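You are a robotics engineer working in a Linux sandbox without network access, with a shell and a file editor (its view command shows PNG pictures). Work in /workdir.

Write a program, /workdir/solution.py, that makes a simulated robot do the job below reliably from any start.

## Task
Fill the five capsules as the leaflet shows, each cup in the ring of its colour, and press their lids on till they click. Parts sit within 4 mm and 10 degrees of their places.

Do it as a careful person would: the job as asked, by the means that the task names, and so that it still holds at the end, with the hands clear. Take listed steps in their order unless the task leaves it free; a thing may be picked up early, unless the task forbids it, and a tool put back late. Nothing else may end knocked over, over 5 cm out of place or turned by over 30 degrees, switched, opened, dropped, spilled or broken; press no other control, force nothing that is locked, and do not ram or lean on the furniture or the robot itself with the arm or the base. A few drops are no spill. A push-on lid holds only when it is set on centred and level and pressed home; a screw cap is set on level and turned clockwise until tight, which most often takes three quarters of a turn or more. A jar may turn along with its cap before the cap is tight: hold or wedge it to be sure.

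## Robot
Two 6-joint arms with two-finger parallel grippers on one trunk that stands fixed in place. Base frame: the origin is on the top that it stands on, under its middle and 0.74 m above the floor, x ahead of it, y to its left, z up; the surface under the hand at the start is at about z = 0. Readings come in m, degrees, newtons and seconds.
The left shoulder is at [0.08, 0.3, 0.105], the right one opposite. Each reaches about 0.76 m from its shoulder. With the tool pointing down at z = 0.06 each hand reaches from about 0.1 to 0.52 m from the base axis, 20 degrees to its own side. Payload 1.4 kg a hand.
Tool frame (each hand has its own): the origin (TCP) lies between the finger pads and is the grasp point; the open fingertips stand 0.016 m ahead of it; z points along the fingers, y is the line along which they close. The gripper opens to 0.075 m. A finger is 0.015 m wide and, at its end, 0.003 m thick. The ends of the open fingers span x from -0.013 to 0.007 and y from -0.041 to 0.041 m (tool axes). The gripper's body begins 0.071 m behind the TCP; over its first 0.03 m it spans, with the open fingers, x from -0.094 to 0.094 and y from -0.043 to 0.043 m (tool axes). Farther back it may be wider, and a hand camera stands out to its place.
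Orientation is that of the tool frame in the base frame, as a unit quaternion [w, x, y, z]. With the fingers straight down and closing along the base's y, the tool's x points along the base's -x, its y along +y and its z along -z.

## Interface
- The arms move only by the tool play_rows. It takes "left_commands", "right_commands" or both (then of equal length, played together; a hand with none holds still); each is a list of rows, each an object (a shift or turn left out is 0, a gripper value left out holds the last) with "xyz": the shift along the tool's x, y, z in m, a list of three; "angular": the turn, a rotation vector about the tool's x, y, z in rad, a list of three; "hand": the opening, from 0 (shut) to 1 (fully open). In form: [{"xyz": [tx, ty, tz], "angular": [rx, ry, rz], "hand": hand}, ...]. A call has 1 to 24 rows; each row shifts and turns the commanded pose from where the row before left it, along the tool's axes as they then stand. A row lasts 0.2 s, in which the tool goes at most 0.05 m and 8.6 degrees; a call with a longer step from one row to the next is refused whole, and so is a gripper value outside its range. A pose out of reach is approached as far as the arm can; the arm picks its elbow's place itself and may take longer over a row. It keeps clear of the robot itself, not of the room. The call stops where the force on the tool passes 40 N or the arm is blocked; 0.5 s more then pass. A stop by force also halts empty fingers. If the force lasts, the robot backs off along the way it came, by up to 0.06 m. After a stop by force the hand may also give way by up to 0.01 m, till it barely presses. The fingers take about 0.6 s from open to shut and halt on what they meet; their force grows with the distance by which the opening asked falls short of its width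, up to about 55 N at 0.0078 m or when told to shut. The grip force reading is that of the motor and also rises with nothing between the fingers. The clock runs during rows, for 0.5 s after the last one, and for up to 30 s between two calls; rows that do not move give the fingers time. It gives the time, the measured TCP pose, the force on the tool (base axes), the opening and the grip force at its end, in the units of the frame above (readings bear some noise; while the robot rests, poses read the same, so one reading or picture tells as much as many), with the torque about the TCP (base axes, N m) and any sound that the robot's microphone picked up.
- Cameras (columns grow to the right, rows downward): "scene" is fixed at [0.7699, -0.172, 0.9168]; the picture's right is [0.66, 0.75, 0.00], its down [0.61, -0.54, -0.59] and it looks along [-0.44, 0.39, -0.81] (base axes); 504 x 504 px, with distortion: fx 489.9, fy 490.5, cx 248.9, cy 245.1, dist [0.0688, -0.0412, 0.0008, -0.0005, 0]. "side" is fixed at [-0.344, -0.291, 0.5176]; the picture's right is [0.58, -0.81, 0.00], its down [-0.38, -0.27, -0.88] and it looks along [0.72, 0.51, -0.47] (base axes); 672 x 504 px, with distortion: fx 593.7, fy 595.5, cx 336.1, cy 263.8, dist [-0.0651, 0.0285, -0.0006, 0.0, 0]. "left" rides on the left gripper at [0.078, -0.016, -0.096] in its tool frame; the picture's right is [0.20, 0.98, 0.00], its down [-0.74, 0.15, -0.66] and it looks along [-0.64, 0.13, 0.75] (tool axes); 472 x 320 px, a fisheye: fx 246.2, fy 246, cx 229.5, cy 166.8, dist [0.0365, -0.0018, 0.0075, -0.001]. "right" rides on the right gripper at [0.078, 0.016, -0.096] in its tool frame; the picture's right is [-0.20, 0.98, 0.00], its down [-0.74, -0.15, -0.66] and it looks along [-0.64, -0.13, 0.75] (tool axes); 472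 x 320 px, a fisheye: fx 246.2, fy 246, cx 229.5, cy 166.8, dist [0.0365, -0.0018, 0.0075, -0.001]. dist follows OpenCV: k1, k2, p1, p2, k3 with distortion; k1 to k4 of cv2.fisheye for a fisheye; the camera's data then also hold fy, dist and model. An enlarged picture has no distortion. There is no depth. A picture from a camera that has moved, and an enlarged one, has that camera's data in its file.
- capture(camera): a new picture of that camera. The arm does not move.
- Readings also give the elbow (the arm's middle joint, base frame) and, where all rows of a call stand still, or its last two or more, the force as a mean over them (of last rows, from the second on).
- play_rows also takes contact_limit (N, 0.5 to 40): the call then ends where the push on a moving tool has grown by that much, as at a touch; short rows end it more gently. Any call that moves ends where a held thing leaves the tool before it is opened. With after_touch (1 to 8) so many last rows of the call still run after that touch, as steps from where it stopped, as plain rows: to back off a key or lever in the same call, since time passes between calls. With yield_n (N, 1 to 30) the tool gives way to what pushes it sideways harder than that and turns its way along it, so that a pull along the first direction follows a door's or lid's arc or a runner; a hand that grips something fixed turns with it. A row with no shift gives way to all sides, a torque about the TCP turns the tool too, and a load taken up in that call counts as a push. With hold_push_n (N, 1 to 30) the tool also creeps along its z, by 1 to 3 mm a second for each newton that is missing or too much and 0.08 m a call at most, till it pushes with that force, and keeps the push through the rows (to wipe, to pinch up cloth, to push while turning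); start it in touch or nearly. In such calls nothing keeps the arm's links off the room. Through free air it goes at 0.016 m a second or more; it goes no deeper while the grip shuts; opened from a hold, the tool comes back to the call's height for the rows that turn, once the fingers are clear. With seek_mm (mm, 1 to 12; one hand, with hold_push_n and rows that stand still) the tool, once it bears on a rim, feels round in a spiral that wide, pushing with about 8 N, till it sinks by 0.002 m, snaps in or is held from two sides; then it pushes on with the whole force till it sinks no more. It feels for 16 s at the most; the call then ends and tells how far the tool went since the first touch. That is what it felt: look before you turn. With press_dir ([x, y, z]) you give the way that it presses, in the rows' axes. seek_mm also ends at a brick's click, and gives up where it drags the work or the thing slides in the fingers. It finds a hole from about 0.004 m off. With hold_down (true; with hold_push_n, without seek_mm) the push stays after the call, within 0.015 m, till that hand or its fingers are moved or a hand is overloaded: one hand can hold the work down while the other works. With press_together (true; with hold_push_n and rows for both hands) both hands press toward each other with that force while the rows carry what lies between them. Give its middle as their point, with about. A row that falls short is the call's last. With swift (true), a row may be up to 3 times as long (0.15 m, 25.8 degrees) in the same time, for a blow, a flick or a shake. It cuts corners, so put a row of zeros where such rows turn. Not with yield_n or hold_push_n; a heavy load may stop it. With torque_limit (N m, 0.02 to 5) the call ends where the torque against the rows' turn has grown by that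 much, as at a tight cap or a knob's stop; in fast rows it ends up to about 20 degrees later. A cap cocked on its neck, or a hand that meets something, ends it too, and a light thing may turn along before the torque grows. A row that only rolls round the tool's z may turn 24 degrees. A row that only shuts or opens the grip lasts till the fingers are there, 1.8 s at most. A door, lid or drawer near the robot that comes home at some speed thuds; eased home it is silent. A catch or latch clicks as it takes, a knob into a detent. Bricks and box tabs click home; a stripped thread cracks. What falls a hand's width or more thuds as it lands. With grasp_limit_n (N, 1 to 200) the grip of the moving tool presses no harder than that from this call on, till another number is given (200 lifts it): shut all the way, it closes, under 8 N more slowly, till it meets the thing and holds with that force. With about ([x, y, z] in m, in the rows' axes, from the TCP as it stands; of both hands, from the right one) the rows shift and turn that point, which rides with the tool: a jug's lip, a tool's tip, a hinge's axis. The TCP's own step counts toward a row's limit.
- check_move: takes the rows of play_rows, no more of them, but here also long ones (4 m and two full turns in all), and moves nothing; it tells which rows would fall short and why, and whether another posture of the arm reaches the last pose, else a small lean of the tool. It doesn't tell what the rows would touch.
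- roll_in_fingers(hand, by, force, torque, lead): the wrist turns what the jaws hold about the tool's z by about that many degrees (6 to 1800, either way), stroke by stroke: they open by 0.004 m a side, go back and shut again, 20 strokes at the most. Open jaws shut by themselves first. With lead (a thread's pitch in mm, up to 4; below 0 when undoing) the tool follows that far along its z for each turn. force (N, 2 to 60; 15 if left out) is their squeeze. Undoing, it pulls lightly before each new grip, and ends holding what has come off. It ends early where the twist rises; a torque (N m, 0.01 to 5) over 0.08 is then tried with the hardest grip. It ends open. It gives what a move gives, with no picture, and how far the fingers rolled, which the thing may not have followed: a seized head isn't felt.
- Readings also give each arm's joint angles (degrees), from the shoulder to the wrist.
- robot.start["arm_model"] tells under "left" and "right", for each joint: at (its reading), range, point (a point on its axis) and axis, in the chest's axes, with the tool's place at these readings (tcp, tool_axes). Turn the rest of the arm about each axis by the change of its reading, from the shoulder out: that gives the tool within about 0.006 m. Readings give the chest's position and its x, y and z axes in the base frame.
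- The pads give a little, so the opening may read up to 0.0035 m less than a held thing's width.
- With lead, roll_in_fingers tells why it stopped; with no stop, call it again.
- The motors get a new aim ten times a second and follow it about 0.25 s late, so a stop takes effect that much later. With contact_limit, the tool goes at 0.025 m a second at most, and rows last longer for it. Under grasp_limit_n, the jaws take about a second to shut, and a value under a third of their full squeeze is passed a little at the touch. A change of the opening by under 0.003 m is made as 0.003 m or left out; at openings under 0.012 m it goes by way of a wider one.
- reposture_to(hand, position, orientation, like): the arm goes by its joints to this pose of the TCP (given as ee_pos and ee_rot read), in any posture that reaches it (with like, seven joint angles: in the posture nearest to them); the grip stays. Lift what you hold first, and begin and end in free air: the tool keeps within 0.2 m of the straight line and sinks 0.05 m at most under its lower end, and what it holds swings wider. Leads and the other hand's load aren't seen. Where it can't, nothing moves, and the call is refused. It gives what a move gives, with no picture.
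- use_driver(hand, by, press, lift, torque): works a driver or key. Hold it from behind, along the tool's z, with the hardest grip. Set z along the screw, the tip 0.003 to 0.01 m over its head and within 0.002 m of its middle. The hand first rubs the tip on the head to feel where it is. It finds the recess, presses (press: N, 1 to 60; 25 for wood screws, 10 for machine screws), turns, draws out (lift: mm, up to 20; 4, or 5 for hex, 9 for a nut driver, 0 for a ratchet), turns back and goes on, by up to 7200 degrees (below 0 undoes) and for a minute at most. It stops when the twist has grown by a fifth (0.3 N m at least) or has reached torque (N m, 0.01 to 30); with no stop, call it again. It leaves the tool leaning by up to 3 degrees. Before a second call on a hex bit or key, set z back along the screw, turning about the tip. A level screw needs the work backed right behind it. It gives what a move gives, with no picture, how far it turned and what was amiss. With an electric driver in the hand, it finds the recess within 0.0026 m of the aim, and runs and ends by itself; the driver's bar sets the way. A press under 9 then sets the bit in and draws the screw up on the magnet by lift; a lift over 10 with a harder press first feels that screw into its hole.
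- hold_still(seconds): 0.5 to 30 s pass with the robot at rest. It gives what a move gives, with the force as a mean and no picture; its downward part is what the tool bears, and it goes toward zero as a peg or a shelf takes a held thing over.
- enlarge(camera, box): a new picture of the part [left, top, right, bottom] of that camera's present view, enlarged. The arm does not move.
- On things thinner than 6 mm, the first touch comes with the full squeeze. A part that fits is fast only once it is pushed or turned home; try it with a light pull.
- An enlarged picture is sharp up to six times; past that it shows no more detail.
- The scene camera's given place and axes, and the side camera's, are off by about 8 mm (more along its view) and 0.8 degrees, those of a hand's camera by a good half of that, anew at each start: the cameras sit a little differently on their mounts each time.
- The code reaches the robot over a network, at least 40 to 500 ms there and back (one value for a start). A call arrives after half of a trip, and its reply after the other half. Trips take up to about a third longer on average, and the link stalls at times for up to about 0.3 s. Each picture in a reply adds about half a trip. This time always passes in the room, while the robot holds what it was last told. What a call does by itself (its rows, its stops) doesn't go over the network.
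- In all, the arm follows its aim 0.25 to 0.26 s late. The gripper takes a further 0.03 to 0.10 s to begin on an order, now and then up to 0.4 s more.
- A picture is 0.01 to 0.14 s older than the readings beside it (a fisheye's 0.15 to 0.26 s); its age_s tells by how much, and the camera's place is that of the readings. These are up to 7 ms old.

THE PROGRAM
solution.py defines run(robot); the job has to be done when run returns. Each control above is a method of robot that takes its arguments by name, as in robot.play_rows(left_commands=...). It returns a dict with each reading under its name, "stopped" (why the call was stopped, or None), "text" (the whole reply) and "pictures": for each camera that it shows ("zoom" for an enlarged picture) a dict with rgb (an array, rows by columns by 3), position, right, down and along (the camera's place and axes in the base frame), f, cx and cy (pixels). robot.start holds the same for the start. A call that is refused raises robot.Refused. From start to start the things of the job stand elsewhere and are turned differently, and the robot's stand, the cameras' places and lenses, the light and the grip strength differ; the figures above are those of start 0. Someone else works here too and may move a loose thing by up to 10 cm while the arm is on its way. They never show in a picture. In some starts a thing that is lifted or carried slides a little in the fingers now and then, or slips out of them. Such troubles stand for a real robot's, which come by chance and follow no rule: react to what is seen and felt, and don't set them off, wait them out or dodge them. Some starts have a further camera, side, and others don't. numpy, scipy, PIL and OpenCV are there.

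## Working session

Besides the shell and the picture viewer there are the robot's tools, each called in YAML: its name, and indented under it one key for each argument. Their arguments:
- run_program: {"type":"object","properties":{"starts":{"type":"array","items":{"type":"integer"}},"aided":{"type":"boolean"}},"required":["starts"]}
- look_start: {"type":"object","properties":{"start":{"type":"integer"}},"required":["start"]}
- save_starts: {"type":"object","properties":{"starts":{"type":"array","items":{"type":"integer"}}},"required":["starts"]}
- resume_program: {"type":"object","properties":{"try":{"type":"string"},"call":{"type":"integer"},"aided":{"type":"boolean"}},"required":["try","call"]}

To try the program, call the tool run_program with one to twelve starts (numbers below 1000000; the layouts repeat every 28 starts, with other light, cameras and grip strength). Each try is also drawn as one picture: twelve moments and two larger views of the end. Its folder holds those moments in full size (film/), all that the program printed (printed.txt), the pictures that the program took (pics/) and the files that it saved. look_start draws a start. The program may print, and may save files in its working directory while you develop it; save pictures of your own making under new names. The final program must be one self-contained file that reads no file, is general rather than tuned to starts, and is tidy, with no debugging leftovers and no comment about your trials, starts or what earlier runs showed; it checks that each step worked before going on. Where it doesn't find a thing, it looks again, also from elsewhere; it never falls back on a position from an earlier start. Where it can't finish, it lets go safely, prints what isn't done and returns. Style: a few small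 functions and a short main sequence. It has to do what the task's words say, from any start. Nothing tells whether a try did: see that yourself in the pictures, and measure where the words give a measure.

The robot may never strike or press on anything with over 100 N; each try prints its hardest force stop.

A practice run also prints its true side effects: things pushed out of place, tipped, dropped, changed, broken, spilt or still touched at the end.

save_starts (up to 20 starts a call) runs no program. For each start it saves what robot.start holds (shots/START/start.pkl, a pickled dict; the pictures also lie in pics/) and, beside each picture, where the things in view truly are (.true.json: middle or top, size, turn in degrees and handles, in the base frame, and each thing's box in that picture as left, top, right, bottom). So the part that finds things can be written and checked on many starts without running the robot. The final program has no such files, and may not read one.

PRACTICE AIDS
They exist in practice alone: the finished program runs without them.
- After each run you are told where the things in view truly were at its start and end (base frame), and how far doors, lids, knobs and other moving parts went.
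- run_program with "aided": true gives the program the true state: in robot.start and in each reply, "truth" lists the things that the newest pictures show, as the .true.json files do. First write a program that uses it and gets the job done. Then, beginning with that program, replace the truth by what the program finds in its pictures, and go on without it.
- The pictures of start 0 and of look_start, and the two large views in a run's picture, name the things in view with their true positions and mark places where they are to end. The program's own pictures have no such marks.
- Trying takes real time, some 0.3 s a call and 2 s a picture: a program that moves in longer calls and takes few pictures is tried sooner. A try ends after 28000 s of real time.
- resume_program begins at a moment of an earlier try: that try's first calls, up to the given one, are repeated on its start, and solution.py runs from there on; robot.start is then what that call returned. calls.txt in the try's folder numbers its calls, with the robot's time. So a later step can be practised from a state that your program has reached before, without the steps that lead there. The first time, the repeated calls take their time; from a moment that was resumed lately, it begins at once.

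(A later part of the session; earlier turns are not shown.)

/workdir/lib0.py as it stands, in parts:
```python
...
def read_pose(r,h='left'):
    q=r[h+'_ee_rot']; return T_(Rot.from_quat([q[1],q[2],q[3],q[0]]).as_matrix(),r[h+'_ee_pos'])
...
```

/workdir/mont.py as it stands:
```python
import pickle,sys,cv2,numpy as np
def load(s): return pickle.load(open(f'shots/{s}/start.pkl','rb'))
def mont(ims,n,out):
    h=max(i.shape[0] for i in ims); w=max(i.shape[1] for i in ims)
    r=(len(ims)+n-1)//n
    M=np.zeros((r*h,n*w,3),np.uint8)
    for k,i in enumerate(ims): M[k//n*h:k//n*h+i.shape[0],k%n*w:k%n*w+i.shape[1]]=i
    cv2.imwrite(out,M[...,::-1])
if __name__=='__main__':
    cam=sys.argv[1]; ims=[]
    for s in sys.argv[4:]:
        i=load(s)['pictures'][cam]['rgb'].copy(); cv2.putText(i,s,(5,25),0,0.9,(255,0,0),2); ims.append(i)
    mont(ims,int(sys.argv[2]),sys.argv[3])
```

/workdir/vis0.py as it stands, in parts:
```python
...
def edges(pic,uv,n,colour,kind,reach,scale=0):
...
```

```bash
cd /workdir; cat > p1_vision.py <<'EOF'
"""Fill the five capsules as the leaflet shows: cups into rings, toys into cups, lids pressed on.

The left arm does the job. Its readings are some degrees off, so every move is guided by its hand
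camera: outline models of the parts are fitted to each picture, which tells both where the parts
are and where the fingers truly are. Shapes are given in mm, all else in m and degrees.
"""
from dataclasses import dataclass

import cv2
import numpy as np
from scipy.spatial.transform import Rotation

LEAFLET = {'pink': 'die', 'blue': 'car', 'green': 'duck', 'yellow': 'ball', 'red': 'star'}
MM = 0.001
BOARD, PLATE = 0.006, 0.0288          # heights of the board's top and of the holder's plate
CUP_FLOOR, LID_SEAT = 0.003, 0.0243   # above a cup's foot
FULL_OPENING = 0.075


# ---------------------------------------------------------------- geometry

def turn(vector):
    return cv2.Rodrigues(np.asarray(vector, float))[0]


def turn_of(matrix):
    return Rotation.from_matrix(matrix[:3, :3]).as_rotvec()


def about_z(degrees):
    return turn([0, 0, np.radians(degrees)])


def pose_of(position, axes=np.eye(3)):
    pose = np.eye(4)
    pose[:3, :3], pose[:3, 3] = axes, position
    return pose


def nudged(pose, step, pivot=None):
    """The pose shifted by step[:3] and turned by step[3:] about the pivot, in the outer axes."""
    pivot = pose[:3, 3] if pivot is None else pivot
    rotation = turn(step[3:])
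    return pose_of(pivot + step[:3] + rotation @ (pose[:3, 3] - pivot), rotation @ pose[:3, :3])


def difference(to, origin):
    """The step that nudges one pose into another."""
    return np.r_[to[:3, 3] - origin[:3, 3], turn_of(to[:3, :3] @ origin[:3, :3].T)]


def raised(pose, height):
    return nudged(pose, np.array([0, 0, height, 0, 0, 0]))


def placed(pose, points):
    return points @ pose[:3, :3].T + pose[:3, 3]


def yaw_of(pose):
    return np.degrees(np.arctan2(pose[1, 0], pose[0, 0]))


def wrapped(degrees, period=360):
    return (degrees + period / 2) % period - period / 2


def spread(xy, z, tilt, yaw):
    """How far a pose may be off, from mm and degrees."""
    return np.r_[np.array([xy, xy, z]) * MM, np.radians([tilt, tilt, yaw])]


# ---------------------------------------------------------------- shapes of the parts

def lathe(profile, at=(0, 0, 0), squash=1, count=40):
    angle = np.linspace(0, 2 * np.pi, count, endpoint=False)
    return np.vstack([np.c_[r * np.cos(angle), squash * r * np.sin(angle), np.full(count, z)]
                      for r, z in profile]) + at


def sphere(radius, at):
    return lathe([(radius * np.sin(a), radius * np.cos(a)) for a in np.linspace(0, np.pi, 14)], at, count=28)


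def block(size, at, rounding=1.0):
    corners = np.array([(x, y, z) for x in (-1, 1) for y in (-1, 1) for z in (-1, 1)])
    facets = np.maximum(corners[1:], 0) / np.linalg.norm(np.maximum(corners[1:], 0), axis=1)[:, None]
    return (corners[:, None] * (np.array(size) / 2 + rounding * (facets - 1))).reshape(-1, 3) + at


def star_point(degrees):
    corners = [(x, y, z) for x, y in ((0, 0), (3.9, 5.4), (0, 13.1), (-3.9, 5.4)) for z in (0, 14.3)]
    return np.array(corners) @ about_z(degrees).T


@dataclass
class Shape:
    parts: list                 # (kind of edge, corners of a convex piece)
    radius: float
    height: float
    symmetry: float = 0         # the turn after which it looks the same; 0 if round
    width: float = 0            # between the fingers
    grip: tuple = (0, 0, 0)     # where the middle between the fingertips goes
    headings: tuple = tuple(range(0, 360, 15))
    lowest: float = -1          # the outline below this height is too faint to use


SHAPES = {
    'ring': Shape([('rim', lathe([(28.36, 0), (28.36, 12.2)])), ('hole', lathe([(24.52, 0)])),
                   ('hole', lathe([(24.52, 11)]))], 28.4, 12.2),
    'cup': Shape([('rim', lathe([(14, 0), (19, 2), (22.5, 6), (23.92, 13), (23.92, 24.3)])),
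                  ('rim', lathe([(21.5, 24.3), (21.5, 27.7), (20.5, 29)])), ('mouth', lathe([(18.83, 29)]))],
                 24, 29, width=48, grip=(0, 0, 17), lowest=10.5),
    'lid': Shape([('shell', lathe([(24.1, 0.5), (24.04, 12.2), (23.4, 15), (22.1, 17.4), (20.2, 19.6), (17.6, 21.4),
                                   (14.5, 23), (10.9, 24.3), (7.2, 25.2), (3.5, 25.8), (0, 26.05)]))],
                 24, 26, width=48, grip=(0, 0, 5)),
    'ball': Shape([('rim', sphere(11.88, (0, 0, 11.7)))], 12, 23.6, width=24, grip=(0, 0, 8)),
    'die': Shape([('rim', block((18.2, 18.2, 18.3), (0, 0, 9.15), 2.1))],
                 11, 18.3, 90, 18, (0, 0, 10), (0, 90, 180, 270)),
    'car': Shape([('rim', block((24.4, 12, 6.5), (0, 0, 7.15))), ('rim', block((13.4, 11.3, 8.3), (-2.1, 0, 12.15)))],
                 12, 16.3, 360, 12, (0, 0, 8.5), (0, 180)),
    'duck': Shape([('rim', lathe([(8.2, 0), (11.8, 6.5), (8.6, 12.3)], (-0.4, 0, 0), 0.77, 20)),
                   ('rim', sphere(5.84, (4.7, 0, 17.1)))], 11, 23, 360, 12, (3.5, 0, 14), (0, 180)),
    'star': Shape([('rim', star_point(72 * k)) for k in range(5)],
                  12, 14.3, 72, 25, (0, 0, 7), tuple(range(0, 360, 36))),
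}
TOY_COLOURS = {'ball': 'orange', 'die': 'white', 'car': 'red', 'duck': 'yellow', 'star': 'purple'}
HUES = {'red': (-4.5, 13, .45), 'orange': (14, 28, .72), 'yellow': (38, 57, .5), 'green': (62, 150, .25),
        'blue': (218, 256, .3), 'purple': (258, 305, .42), 'pink': (-42, -4.5, .25), 'wood': (18, 38, .22)}


def finger_shape(opening):
    """Both fingers in the tool frame; a level is (distance from the tip, back edge, thickness)."""
    levels = [(0, -5.4, 2.5), (24, -25, 6.8), (55, -50, 26), (70, -60, 34)]
    corners = [[(x, opening / MM / 2 + 0.24 + y, 16 - up) for x in (7, back) for y in (0, thick)]
               for up, back, thick in levels]
    return Shape([('rim', np.array(a + b) * (1, side, 1)) for side in (-1, 1) for a, b in zip(corners, corners[1:])],
                 0, 0)


@dataclass(eq=False)
class Thing:
    name: str
    colour: str
    shape: Shape
    floor: float = BOARD
    pose: np.ndarray = None     # of the middle of its foot; None while its place isn't known
    match: float = 0            # share of its outline that the last picture confirmed
    shown: int = 0              # number of outline points that lay in the last picture

    @property
    def position(self):
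        return self.pose[:3, 3]


# ---------------------------------------------------------------- pictures

def sample(image, pixels):
    pixels = pixels.astype(np.float32)
    return cv2.remap(image, pixels[..., 0], pixels[..., 1], cv2.INTER_LINEAR, borderMode=cv2.BORDER_CONSTANT)


class View:
    """An enlarged picture of the hand camera, with a mask for each colour and the camera's pose."""

    def __init__(self, shot, white):
        self.image = cv2.GaussianBlur(shot['rgb'].astype(np.float32), (0, 0), 0.8) / np.float32(255 * white)
        hue, saturation, value = cv2.split(cv2.cvtColor(self.image, cv2.COLOR_RGB2HSV))
        masks = {name: ((hue - low) % 360 < high - low) & (saturation > least) & (value > .04)
                 for name, (low, high, least) in HUES.items()}
        masks['white'] = (saturation < .25) & (value > .24)
        masks['milky'] = masks['white'] & (self.image[..., 2] > 1.05 * self.image[..., 0])
        masks['dark'] = (saturation < .45) & (value < .27)
        self.masks = {name: mask.astype(np.float32) for name, mask in masks.items()}
        self.size, self.focal, self.centre = len(value), shot['f'], np.array([shot['cx'], shot['cy']])
        axes = np.array([shot['right'], shot['down'], shot['along']]).T
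        self.pose = pose_of(shot['position'], turn(turn_of(axes)))
        self.fingers = []

    def local(self, points):
        return (points - self.pose[:3, 3]) @ self.pose[:3, :3]

    def project(self, points):
        local = self.local(points)
        return local[..., :2] / np.maximum(local[..., 2:], 0.02) * self.focal + self.centre


def white_of(rgb):
    """The colour of grey in a picture of the grey fingers."""
    pixels = cv2.blur(rgb.astype(np.float32), (5, 5)).reshape(-1, 3) + 1
    shade = pixels.mean(1)
    tint = pixels / shade[:, None]
    fingers = np.median(tint[shade < np.percentile(shade, 12)], axis=0)
    return np.median(tint[np.abs(tint - fingers).max(1) < 0.06], axis=0)


def within(polygon, pixels, margin):
    side = np.roll(polygon, -1, 0) - polygon
    normal = side[:, ::-1] * (1, -1) / (np.linalg.norm(side, axis=1)[:, None] + 1e-9)
    return (pixels @ normal.T - (polygon * normal).sum(1)).max(1) < margin


def silhouettes(view, thing):
    """For each piece of a thing: its kind of edge and its corners round the outline, in space and in pixels."""
    pieces = []
    for edge, corners in thing.shape.parts:
        points = placed(thing.pose, corners * MM)
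        pixels = view.project(points)
        order = cv2.convexHull(pixels.astype(np.float32), returnPoints=False)[:, 0]
        pieces.append((edge, points[order], pixels[order]))
    return pieces


def distance_map(view, things):
    """For each pixel, how far off the nearest thing is; one sees on into a cup's mouth."""
    nearest = np.full((view.size, view.size), 9, np.float32)
    for thing in things + view.fingers:
        layer, distance = np.full_like(nearest, 9), 0 if thing in view.fingers else distance_to(view, thing)
        for edge, _, pixels in silhouettes(view, thing):
            polygon = np.int32(pixels.round())
            cv2.fillConvexPoly(layer, polygon, {'hole': 9, 'mouth': distance + 0.02}.get(edge, distance))
            if edge in ('rim', 'shell'):
                cv2.polylines(layer, [polygon], True, distance, 9 if distance == 0 else 5)
        np.minimum(nearest, layer, out=nearest)
    return nearest


def distance_to(view, thing):
    return float(np.linalg.norm(view.local(thing.position + (0, 0, thing.shape.height * MM / 2))))


def in_view(view, thing):
    depth = view.local(thing.position)[2]
    return depth > 0.05 and np.abs(view.project(thing.position) - view.size / 2).max() < view.size / 2 + 12 / depth


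def outline(view, thing, nearest):
    """Visible points along a thing's outline: (kind of edge, points, normals away from its colour)."""
    pieces = silhouettes(view, thing)
    for edge, corners, polygon in pieces:
        side = np.roll(polygon, -1, 0) - polygon
        length = np.linalg.norm(side, axis=1) + 1e-9
        run = np.r_[0, np.cumsum(length)]
        along = np.arange(1, run[-1], np.clip(run[-1] / 80, 2.5, 8))
        k = np.searchsorted(run, along) - 1
        points = corners[k] + ((along - run[k]) / length[k])[:, None] * (np.roll(corners, -1, 0) - corners)[k]
        normals = (side[:, ::-1] * (1, -1) / length[:, None])[k] * (-1 if edge in ('hole', 'mouth') else 1)
        pixels = view.project(points)
        keep = (np.abs(pixels - view.size / 2).max(1) < view.size / 2 - 8)
        keep &= (points - thing.position) @ thing.pose[:3, 2] > thing.shape.lowest * MM
        for other_edge, _, other in pieces:
            if other is not polygon and other_edge == edge:
                keep &= within(other, pixels, -0.5) if edge == 'hole' else ~within(other, pixels, 0.5)
        column, row = np.clip(pixels, 0, view.size - 1).astype(int).T
        keep &= nearest[row, column] > distance_to(view, thing) - 0.001
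        if keep.any():
            yield edge, points[keep], normals[keep]


def find_edges(view, colour, edge, points, normals, reach):
    """How many pixels along each normal the colour's edge truly lies; nan where there is none."""
    band = int(round(3 * MM * view.focal / view.local(points)[:, 2].mean())) if edge == 'shell' else 0
    steps, count = np.arange(-2 * reach - 6 - band, 2 * reach + 7) / 2, 4 * reach + 1
    line = view.project(points)[:, None] + steps[:, None] * normals[:, None]
    across = (normals[:, ::-1] * (-1.2, 1.2))[:, None]
    shade, mask = sum(sample(view.image, line + k * across) for k in (-1, 0, 1)) / 3, sample(view.masks[colour], line)
    outer, inner = shade[:, 8:-4], shade[:, 4:-8]
    change = (outer - inner) / (0.06 + (outer + inner).mean(2, keepdims=True) / 2)
    if edge == 'mouth':
        strength = 1.7 * np.maximum(-change.mean(2), 0)
        score = strength * mask[:, :count]
    else:
        contrast = np.linalg.norm(change, axis=2)
        strength = contrast[:, band:]
        score = strength + contrast[:, :count] / 2 if band else strength
        score = score * mask[:, :count] * (1 - mask[:, -count:] * (0.5 if band else 1))
    rows, best = np.arange(len(points)), np.clip(score.argmax(1), 1, count - 2)
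    for _ in range(2 if band else 0):
        here = strength[rows, best]
        best = np.clip(best + (strength[rows, best + 1] > here) - (strength[rows, best - 1] > here), 1, count - 2)
    before, peak, after = (strength[rows, best + k] for k in (-1, 0, 1))
    offset = best / 2 - reach + (before - after) / 4 / np.minimum(before - 2 * peak + after, -1e-6)
    return np.where((peak >= np.maximum(before, after)) & (peak > 0.1) & (score.max(1) > 0.1), offset, np.nan)


def fit(view, spreads, camera_spread, scenery=(), reaches=(10, 10, 6, 6, 4, 3, 3), axes=np.eye(3)):
    """Move the camera and the things (keys of spreads) till their outlines lie on the picture's edges."""
    things = list(spreads)
    prior = 1 / np.concatenate([spreads[thing] for thing in things] + [camera_spread]) ** 2
    total, pivot = np.zeros(len(prior)), placed(view.pose, np.array([0, 0, 0.125]))
    nearest = distance_map(view, list(scenery))
    for reach in reaches:
        curvature, pull = np.diag(prior), -prior * total
        for k, thing in enumerate(things):
            slots, hits, thing.shown = np.r_[6 * k:6 * k + 6, -6:0], 0, 0
            for edge, points, normals in outline(view, thing, nearest):
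                offset = find_edges(view, thing.colour, edge, points, normals, reach)
                weight = np.nan_to_num(0.5 / (1 + (4 * offset / reach) ** 2)) * (edge != 'mouth' or reach <= 6)
                local = view.local(points)
                slope = np.c_[normals, -(normals * local[:, :2]).sum(1) / local[:, 2]] * view.focal / local[:, 2:]
                slope = slope @ view.pose[:3, :3].T
                rows = np.c_[slope @ axes, np.cross(points - thing.position, slope) @ axes,
                             -slope, -np.cross(points - pivot, slope)]
                curvature[np.ix_(slots, slots)] += rows.T @ (rows * weight[:, None])
                pull[slots] += rows.T @ (weight * np.nan_to_num(offset))
                hits, thing.shown = hits + np.sum(np.abs(offset) < 1.3), thing.shown + len(points)
            thing.match = hits / max(thing.shown, 1)
        step = np.linalg.solve(curvature, pull)
        total += step
        view.pose = nudged(view.pose, step[-6:], pivot)
        for thing, own in zip(things, step.reshape(-1, 2, 3)):
            thing.pose = nudged(thing.pose, (own @ axes.T).ravel())
            if np.abs(own[0]).max() > 2 * MM or np.abs(step[-6:-3]).max() > 2 * MM:
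                nearest = None
        nearest = distance_map(view, list(scenery)) if nearest is None else nearest


def align(view, things, reach):
    """Shift the camera sideways, by reach at most, to where the things' colours fit best."""
    span = np.linspace(-reach, reach, 25)
    shifts = np.stack(np.meshgrid(span, span, [0]), -1).reshape(-1, 1, 3)
    score, nearest = -3 * np.linalg.norm(shifts[:, 0], axis=1) / reach, distance_map(view, things)
    for thing in things:
        mask = cv2.blur(view.masks[seeking_colour(thing)], (5, 5))
        for edge, points, normals in outline(view, thing, nearest):
            if edge != 'mouth':
                pixels = view.project(points[::2] + shifts)
                score += (sample(mask, pixels - 5 * normals[::2]) - sample(mask, pixels + 5 * normals[::2])).sum(1)
    view.pose[:3, 3] -= shifts[score.argmax(), 0]


def seeking_colour(thing):
    return 'milky' if thing.shape is SHAPES['lid'] else thing.colour


def board_in(view):
    """Mask of the wooden board with all that stands on it."""
    wood = cv2.morphologyEx(np.uint8(view.masks['wood']), cv2.MORPH_OPEN, np.ones((3, 3)))
    contours = cv2.findContours(wood, cv2.RETR_EXTERNAL, cv2.CHAIN_APPROX_SIMPLE)[0]
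    mask = np.zeros(wood.shape, np.float32)
    if contours:
        cv2.fillConvexPoly(mask, cv2.convexHull(max(contours, key=cv2.contourArea)), 1)
    return mask


def likely_spots(view, thing, mask):
    """Places on a thing's floor where a patch of the mask has about its size, the likeliest first."""
    shape, cell = thing.shape, 2
    span = np.arange(-220, 221) * cell * MM
    ground = np.stack(np.meshgrid(span + view.pose[0, 3], span + view.pose[1, 3], [thing.floor]), -1)[:, :, 0]
    plan = sample(mask, view.project(ground + (0, 0, shape.height * MM / 2)))
    plan *= view.local(ground)[..., 2] > 0.05
    radius = np.hypot(*np.mgrid[-24:25, -24:25]) * cell
    if shape is SHAPES['ring']:
        on, off = np.abs(radius - 26.5) < 2.5, (radius < 16) | (np.abs(radius - 40) < 3)
    else:
        on, off = radius < 0.65 * shape.radius, np.abs(radius - shape.radius - shape.height / 2 - 3) < 3
    score = cv2.filter2D(plan, -1, on / on.sum() - off / off.sum())
    score = cv2.GaussianBlur(score, (0, 0), 1.5)
    peaks = (score == cv2.dilate(score, np.ones((11, 11)))) & (score > 0.35)
    return ground[peaks][np.argsort(-score[peaks])][:4]


FIXED = spread(1e-3, 1e-3, 1e-3, 1e-3)


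def best_fit(view, thing, poses, freedom, scenery):
    """Fit a thing from each of these poses and keep the best; an earlier one wins a near tie."""
    best = (0, 0, None)
    for pose in poses:
        thing.pose = pose
        fit(view, {thing: freedom}, FIXED, scenery, (8, 6, 4, 3, 3))
        if thing.shown > 15 and thing.match > best[0] + 0.04:
            best = (thing.match, thing.shown, thing.pose)
    thing.match, thing.shown, thing.pose = best


def turned_poses(thing, position, yaw):
    turns = sorted(np.arange(-thing.shape.symmetry / 2, thing.shape.symmetry / 2, 18), key=abs)
    return [pose_of(position, about_z(yaw + extra)) for extra in turns or [0]]


def search(view, thing, known, region, yaw):
    """Look for a thing in a region of the picture where no known thing is; its pose stays None if it isn't there."""
    free = distance_map(view, known) > 8
    spots = likely_spots(view, thing, view.masks[seeking_colour(thing)] * region * free)
    poses = [pose for spot in spots for pose in turned_poses(thing, spot, yaw)]
    best_fit(view, thing, poses, spread(10, 6, 0.1, 20), known)
    if thing.match < 0.55:
        thing.pose = None
        return
    ray = thing.position - view.pose[:3, 3]
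    thing.pose[:3, 3] += ray * (thing.floor - thing.position[2]) / ray[2]
EOF
cat > dbg.py <<'EOF'
def overlay(view, things, rgb=None):
    I=np.clip(255*view.image**.75,0,255).astype(np.uint8).copy()
    things=[t for t in things if t.pose is not None and in_view(view,t)]
    near=distance_map(view,things)
    for t in things:
        for e,P,n in outline(view,t,near):
            for u in view.project(P): cv2.circle(I,tuple(u.round().astype(int)),1,(0,255,255),-1)
        u=view.project(t.position); cv2.putText(I,'%d'%(100*t.match),tuple(u.round().astype(int)),0,0.45,(0,0,0),3); cv2.putText(I,'%d'%(100*t.match),tuple(u.round().astype(int)),0,0.45,(255,255,255),1)
    for f in view.fingers:
        for e,P,u in silhouettes(view,f): cv2.polylines(I,[np.int32(u.round())],True,(255,0,255),1)
    return I
EOF
cat > t5.py <<'EOF'
exec(open('p1_vision.py').read());exec(open('dbg.py').read())
import pickle,time,sys
from mont import mont
from lib0 import read_pose
np.set_printoptions(precision=1,suppress=True,linewidth=190)
X0,M=pickle.load(open('mounts.pkl','rb'))
ims=[]
for s in (0,1,7,9,13,14,19,22):
    L=pickle.load(open(f'runs/007_start{s}/log.pkl','rb'))
    w=white_of(L[0][1]['rgb'])
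    v=View(L[0][1],w);nom=np.linalg.inv(read_pose(L[0][2]))@v.pose;v.pose=nom.copy()
    F=Thing('fingers','dark',finger_shape(L[0][2]['left_opening']),pose=np.eye(4))
    F.shape.parts=F.shape.parts[::3]
    fit(v,{F:FIXED},spread(8,8,.5,.5),(),(60,60,40,40,20,20,10,10,6,4,3,3))
    mount=v.pose;print(s,w*100,'mount',F.match,difference(mount,X0)*[1e3,1e3,1e3,57,57,57],M[s]*[1,1,1,.57,.57,.57])
    if s==13: ims.append(overlay(v,[F]))
    T=[Thing(c+' ring',c,SHAPES['ring'],PLATE) for c in LEAFLET]+[Thing(c+' cup',c,SHAPES['cup']) for c in LEAFLET]+[Thing('lid','white',SHAPES['lid']) for c in LEAFLET]+[Thing(n,c,SHAPES[n]) for n,c in TOY_COLOURS.items()]
    off=np.zeros(6)
    for i in (3,2,4,7,8,6,5,9,10):
        t0=time.time()
        v=View(L[i][1],w);rd=v.pose@np.linalg.inv(nom);v.pose=nudged(rd,off)@mount
        v.fingers=[Thing('fingers','dark',finger_shape(0.075),pose=nudged(rd,off))]
        kn=[t for t in T if t.pose is not None and in_view(v,t)]
        if kn:
            align(v,kn,0.03);v.fingers[0].pose=v.pose@np.linalg.inv(mount)
            fit(v,{t:spread(.3,.1,.1,1) for t in kn},spread(8,8,2,2),kn,(16,12,8))
            v.fingers[0].pose=v.pose@np.linalg.inv(mount)
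        b=board_in(v);new=[]
        for t in T:
            if t.pose is None:
                search(v,t,kn,b,-135)
                if t.pose is not None: kn.append(t);new.append(t)
        fit(v,{t:spread(10 if t in new else 2,.1,.1,15) for t in kn},spread(8,8,2,2),kn)
        v.fingers[0].pose=v.pose@np.linalg.inv(mount)
        off=difference(v.pose@np.linalg.inv(mount),rd)
        print('  ',i,'%.1fs'%(time.time()-t0),off*[1e3,1e3,1e3,57,57,57],'new',len(new),'low',[(t.name,round(t.match,2),t.shown) for t in kn if t.match<.6 and t.shown>15])
        if s==int(sys.argv[1]): ims.append(overlay(v,T))
    print('   missing',[t.name for t in T if t.pose is None],'yaw',[round(yaw_of(t.pose)) for t in T[16:] if t.pose is not None],yaw_of(pose_of(T[1].position-T[2].position)) )
mont(ims,4,'v/a.png')
EOF
python t5.py 13
```

```text
0 [ 94.7 101.5 103.8] mount 0.9875 [-2.8  4.3 -1.3 -0.2  0.2  0.3] [-2.6  4.5 -1.  -0.2  0.1  0.3]
   3 1.9s [-0.8 -0.4  0.8  0.1 -0.2 -0. ] new 7 low [('yellow cup', np.float64(0.33), 36)]
   2 1.1s [ 4.9 -1.2 -1.3 -0.6 -0.2 -0.1] new 2 low [('pink cup', np.float64(0.36), 47), ('yellow cup', np.float64(0.46), 52)]
   4 1.1s [-5.6  2.9 -0.2  0.4 -0.8 -0.1] new 5 low [('blue ring', np.float64(0.6), 124), ('star', np.float64(0.59), 32)]
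   7 0.8s [-3.3 -3.1  1.6  0.6 -0.2  0.2] new 1 low [('car', np.float64(0.4), 45)]
   8 0.5s [-2.4 -4.2  1.6  0.3 -0.6 -0.2] new 1 low []
   6 0.2s [-7.1  0.7 -1.2  0.6 -0.5  0. ] new 0 low []
   5 0.2s [-7.5  3.8 -2.5  0.9 -1.3  0.3] new 0 low [('die', np.float64(0.54), 59)]
   9 0.5s [ 0.5 -7.6  3.3  0.2 -0.2 -0.1] new 4 low []
   10 0.1s [  2.5 -12.7   2.6  -0.3  -0.4  -1.5] new 0 low []
   missing [] yaw [-136, -137, -138, -136] 0.0
1 [102.3 103.2  94.5] mount 0.9506172839506173 [ 6.8 -2.2  0.3  0.3  0.1 -0.2] [ 6.7 -2.6  0.5  0.2  0.1 -0.3]
   3 2.1s [-10.6   4.7   1.5  -2.6  -3.1   0.3] new 10 low [('green ring', np.float64(0.58), 95)]
   2 1.3s [-4.1 14.1  1.5 -0.2 -5.7  0.6] new 3 low []
   4 0.5s [14.6 46.9  0.5 -4.  -2.6  0.3] new 4 low [('blue ring', np.float64(0.0), 116), ('green ring', np.float64(0.0), 62), ('yellow ring', np.float64(0.0), 144), ('red ring', np.float64(0.0), 73), ('die', np.float64(0.0), 29)]
   7 0.3s [-20.1  56.3   1.3  -3.4  -3.6  -0.5] new 1 low [('blue ring', np.float64(0.14), 49), ('green ring', np.float64(0.08), 63), ('yellow ring', np.float64(0.05), 151), ('red ring', np.float64(0.12), 69), ('red cup', np.float64(0.08), 66), ('car', np.float64(0.0), 21), ('duck', np.float64(0.0), 39)]
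   8 0.3s [-18.4  55.6   0.9  -2.6  -3.2  -0.3] new 0 low [('blue ring', np.float64(0.14), 49), ('green ring', np.float64(0.02), 139), ('yellow ring', np.float64(0.05), 154), ('red ring', np.float64(0.05), 152), ('lid', np.float64(0.0), 17), ('car', np.float64(0.0), 35), ('duck', np.float64(0.0), 20)]
   6 0.3s [22.5 38.9 -0.4 -2.9  1.  -3.1] new 1 low [('blue ring', np.float64(0.05), 145), ('die', np.float64(0.0), 72)]
   5 0.1s [15.  45.5 -2.2 -3.7 -0.4 -0.1] new 0 low [('die', np.float64(0.0), 56)]
   9 0.2s [-3.3 11.3  4.6 -1.5 -5.4 -0.5] new 0 low []
   10 0.2s [ 0.1  9.9  9.2 -1.  -5.1 -2.4] new 1 low []
   missing [] yaw [-137, -138, -130, -137] 0.0
7 [104.5 102.3  93.3] mount 0.9875 [-0.  -2.6 -4.4 -0.1 -0.1  0. ] [-0.3 -2.5 -4.6 -0.  -0.   0. ]
   3 2.1s [-10.2  -2.3   1.2   0.2  -4.1   0.4] new 7 low [('ball', np.float64(0.0), 23), ('duck', np.float64(0.11), 18)]
   2 1.0s [-22.8   7.4   0.4   1.9  -5.6   1.1] new 5 low [('green cup', np.float64(0.5), 52), ('red cup', np.float64(0.52), 60), ('car', np.float64(0.4), 25)]
   4 0.5s [-15.7 -15.    1.9  -1.6  -4.    0.3] new 5 low [('star', np.float64(0.55), 33)]
   7 0.3s [-13.3  -4.7   4.9   1.   -4.6  -0.1] new 1 low []
   8 0.3s [-13.4  -4.3   1.4   1.   -4.8   0.2] new 0 low []
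   6 0.1s [-14.5 -10.9   3.1  -1.5  -4.4   0.2] new 0 low []
   5 0.2s [-17.2 -15.2  -0.2  -2.2  -4.3   0.5] new 0 low [('die', np.float64(0.46), 24)]
   9 0.2s [-17.6   4.4   5.5   2.3  -4.6   1.5] new 1 low [('ball', np.float64(0.0), 47), ('duck', np.float64(0.0), 47), ('blue cup', np.float64(0.51), 79)]
   10 0.1s [-20.2   6.2   9.    3.1  -4.5   1.9] new 1 low [('ball', np.float64(0.0), 57)]
   missing [] yaw [-134, -134, -141, -134] 0.0
9 [101.6 102.9  95.5] mount 1.0 [ 1.6  1.1  0.   0.1  0.1 -0.1] [ 1.7  0.8  0.   0.   0.  -0.2]
   3 2.1s [-9.5 -0.5  2.3 -0.4 -2.9  0.5] new 8 low [('green ring', np.float64(0.52), 105), ('ball', np.float64(0.33), 24), ('duck', np.float64(0.11), 19)]
   2 1.2s [-24.   13.2  -1.1  -0.2  -2.   -0.3] new 1 low [('yellow cup', np.float64(0.45), 55), ('car', np.float64(0.56), 27)]
   4 0.6s [ -0.2 -21.4   1.8  -1.4  -2.7   0.4] new 6 low []
   7 0.3s [-10.9   0.7   3.7   0.8  -3.5   0.9] new 1 low [('car', np.float64(0.31), 49)]
   8 0.3s [-12.    1.7   1.4   0.1  -3.4   0.2] new 1 low []
   6 0.2s [  1.2 -12.7   2.6  -0.   -3.4   0.7] new 0 low []
   5 0.2s [  5.2 -24.3  -0.5  -1.3  -3.4   0.6] new 0 low [('die', np.float64(0.56), 34)]
   9 0.2s [ 13.9 -23.7  -5.7   3.6  -5.3  -1. ] new 2 low [('yellow cup', np.float64(0.0), 120), ('red cup', np.float64(0.02), 56), ('ball', np.float64(0.0), 57), ('car', np.float64(0.0), 76), ('duck', np.float64(0.09), 56), ('blue cup', np.float64(0.46), 28)]
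   10 0.1s [  1.3 -18.    5.6   3.8  -3.6  -1.4] new 0 low [('ball', np.float64(0.0), 80)]
   missing ['green cup'] yaw [-131, -130, -140, -129] 0.0
13 [101.8 102.2  96. ] mount 0.9625 [ 1.9 -0.6 -0.5 -0.2  0.   0.2] [ 1.7 -1.1 -0.4 -0.3  0.  -0. ]
   3 2.0s [-2.9 -0.4  1.4  0.  -0.7  0.1] new 7 low [('red ring', np.float64(0.55), 132)]
   2 1.2s [-3.9 -2.2  1.3  0.8 -1.2  0.5] new 3 low []
   4 1.3s [-7.   0.1  0.4 -0.  -1.  -0. ] new 5 low []
   7 0.9s [-5.5 -2.1  1.5  0.4 -0.9  0.2] new 1 low []
   8 0.6s [-4.2 -3.3  1.1  0.4 -0.9 -0.1] new 1 low [('red cup', np.float64(0.52), 83)]
   6 0.2s [-7.1 -1.3 -0.5  0.6 -0.9  0.3] new 0 low []
   5 0.2s [-7.6 -0.4 -1.9  0.5 -1.4  0.2] new 0 low []
   9 0.4s [-3.1 -3.   1.9  0.4 -0.4 -0.1] new 2 low []
   10 0.1s [-2.3 -5.8  2.1  0.2 -1.2  0.1] new 1 low []
   missing [] yaw [-135, -136, -136, -135] 0.0
14 [ 97.9 102.3  99.8] mount 0.9629629629629629 [-3.5 -1.1 11.5 -0.   0.1  0.1] [-3.4 -1.2 11.6 -0.1  0.   0.1]
   3 2.0s [ 3.  -3.5  1.8  1.4  1.5  0. ] new 11 low [('green ring', np.float64(0.58), 106), ('green cup', np.float64(0.56), 64), ('red cup', np.float64(0.5), 58)]
   2 1.0s [ -0.3 -11.1  -0.2   0.2   0.8   0.7] new 2 low []
   4 1.0s [ 7.8  2.9  1.7  2.4  1.  -0.2] new 5 low []
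   7 0.8s [ 2.9 -3.8 -0.8  1.7  2.  -0.3] new 1 low []
   8 0.2s [ 3.3 -5.7  0.6  1.4  1.8 -0.5] new 0 low [('red cup', np.float64(0.54), 72)]
   6 0.1s [ 4.8  1.4 -3.7  2.6  1.1 -0.2] new 0 low []
   5 0.1s [ 8.3  3.  -2.5  3.  -0.2  0.1] new 0 low []
   9 0.4s [ 3.3 -8.1 -1.2  0.2  2.1 -0.2] new 1 low []
   10 0.1s [  5.1 -11.6  -4.5  -0.    1.7   0.2] new 0 low []
   missing [] yaw [-135, -136, -138, -135] 0.0
19 [110.3 100.   89.7] mount 0.9875 [ 8.  -1.  -4.  -0.4 -0.   0.4] [ 7.8 -2.  -3.4 -0.7 -0.   0.1]
   3 2.2s [-0.8 -3.5  1.8  1.   0.4  0.1] new 9 low [('green cup', np.float64(0.48), 63)]
   2 1.2s [-15.8  -7.5   3.3   0.8   0.3   0.3] new 4 low []
   4 0.4s [ 11.1 -10.9  -1.5   1.8  -0.2   0.3] new 5 low []
   7 0.2s [-1.9 -2.1 -0.5  1.9  0.6  0.4] new 1 low []
   8 0.2s [-2.1 -2.8  0.6  1.4  0.7 -0.3] new 0 low [('red cup', np.float64(0.54), 116)]
   6 0.2s [10.5 -4.9 -4.3  3.1 -0.3  0.4] new 0 low []
   5 0.1s [ 16.7 -11.3  -4.5   2.9  -1.5   0.6] new 0 low [('die', np.float64(0.55), 56)]
   9 0.2s [-11.6   2.4   0.    1.    0.4   0. ] new 0 low [('green cup', np.float64(0.57), 131), ('duck', np.float64(0.2), 46)]
   10 0.1s [-16.5   5.5  -1.7   2.    0.4   0.3] new 1 low []
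   missing [] yaw [-131, -133, 40, -131] 0.0
22 [102.5 101.5  96. ] mount 0.9746835443037974 [-5.9  1.6 -1.2 -0.3  0.   0.2] [-5.9  0.5 -1.  -0.7  0.  -0.1]
   3 1.8s [-7.  -1.6  1.1  0.1 -2.   0.3] new 7 low [('green ring', np.float64(0.57), 107), ('ball', np.float64(0.48), 23)]
   2 1.4s [-16.3   3.1  -0.6   1.9  -2.8   0.7] new 4 low [('green cup', np.float64(0.55), 55)]
   4 1.1s [ -4.  -10.1   0.8  -0.9  -2.2   0.1] new 5 low []
   7 0.5s [-8.8 -1.1  2.1  0.6 -2.6  0.8] new 1 low []
   8 0.5s [-9.6 -1.6  1.2  0.4 -2.3  0.4] new 1 low [('red cup', np.float64(0.45), 66)]
   6 0.1s [-3.6 -6.6  1.3  0.  -2.2  0.3] new 0 low []
   5 0.2s [ -1.3 -11.7  -0.6  -0.5  -2.3   0.3] new 0 low [('die', np.float64(0.5), 40)]
   9 0.4s [-14.6   6.2   2.4   1.4  -2.3  -0.1] new 1 low []
   10 0.2s [-18.4   7.5   3.4   2.   -2.4  -0. ] new 1 low []
   missing [] yaw [-133, -135, -138, -133] 0.0
```

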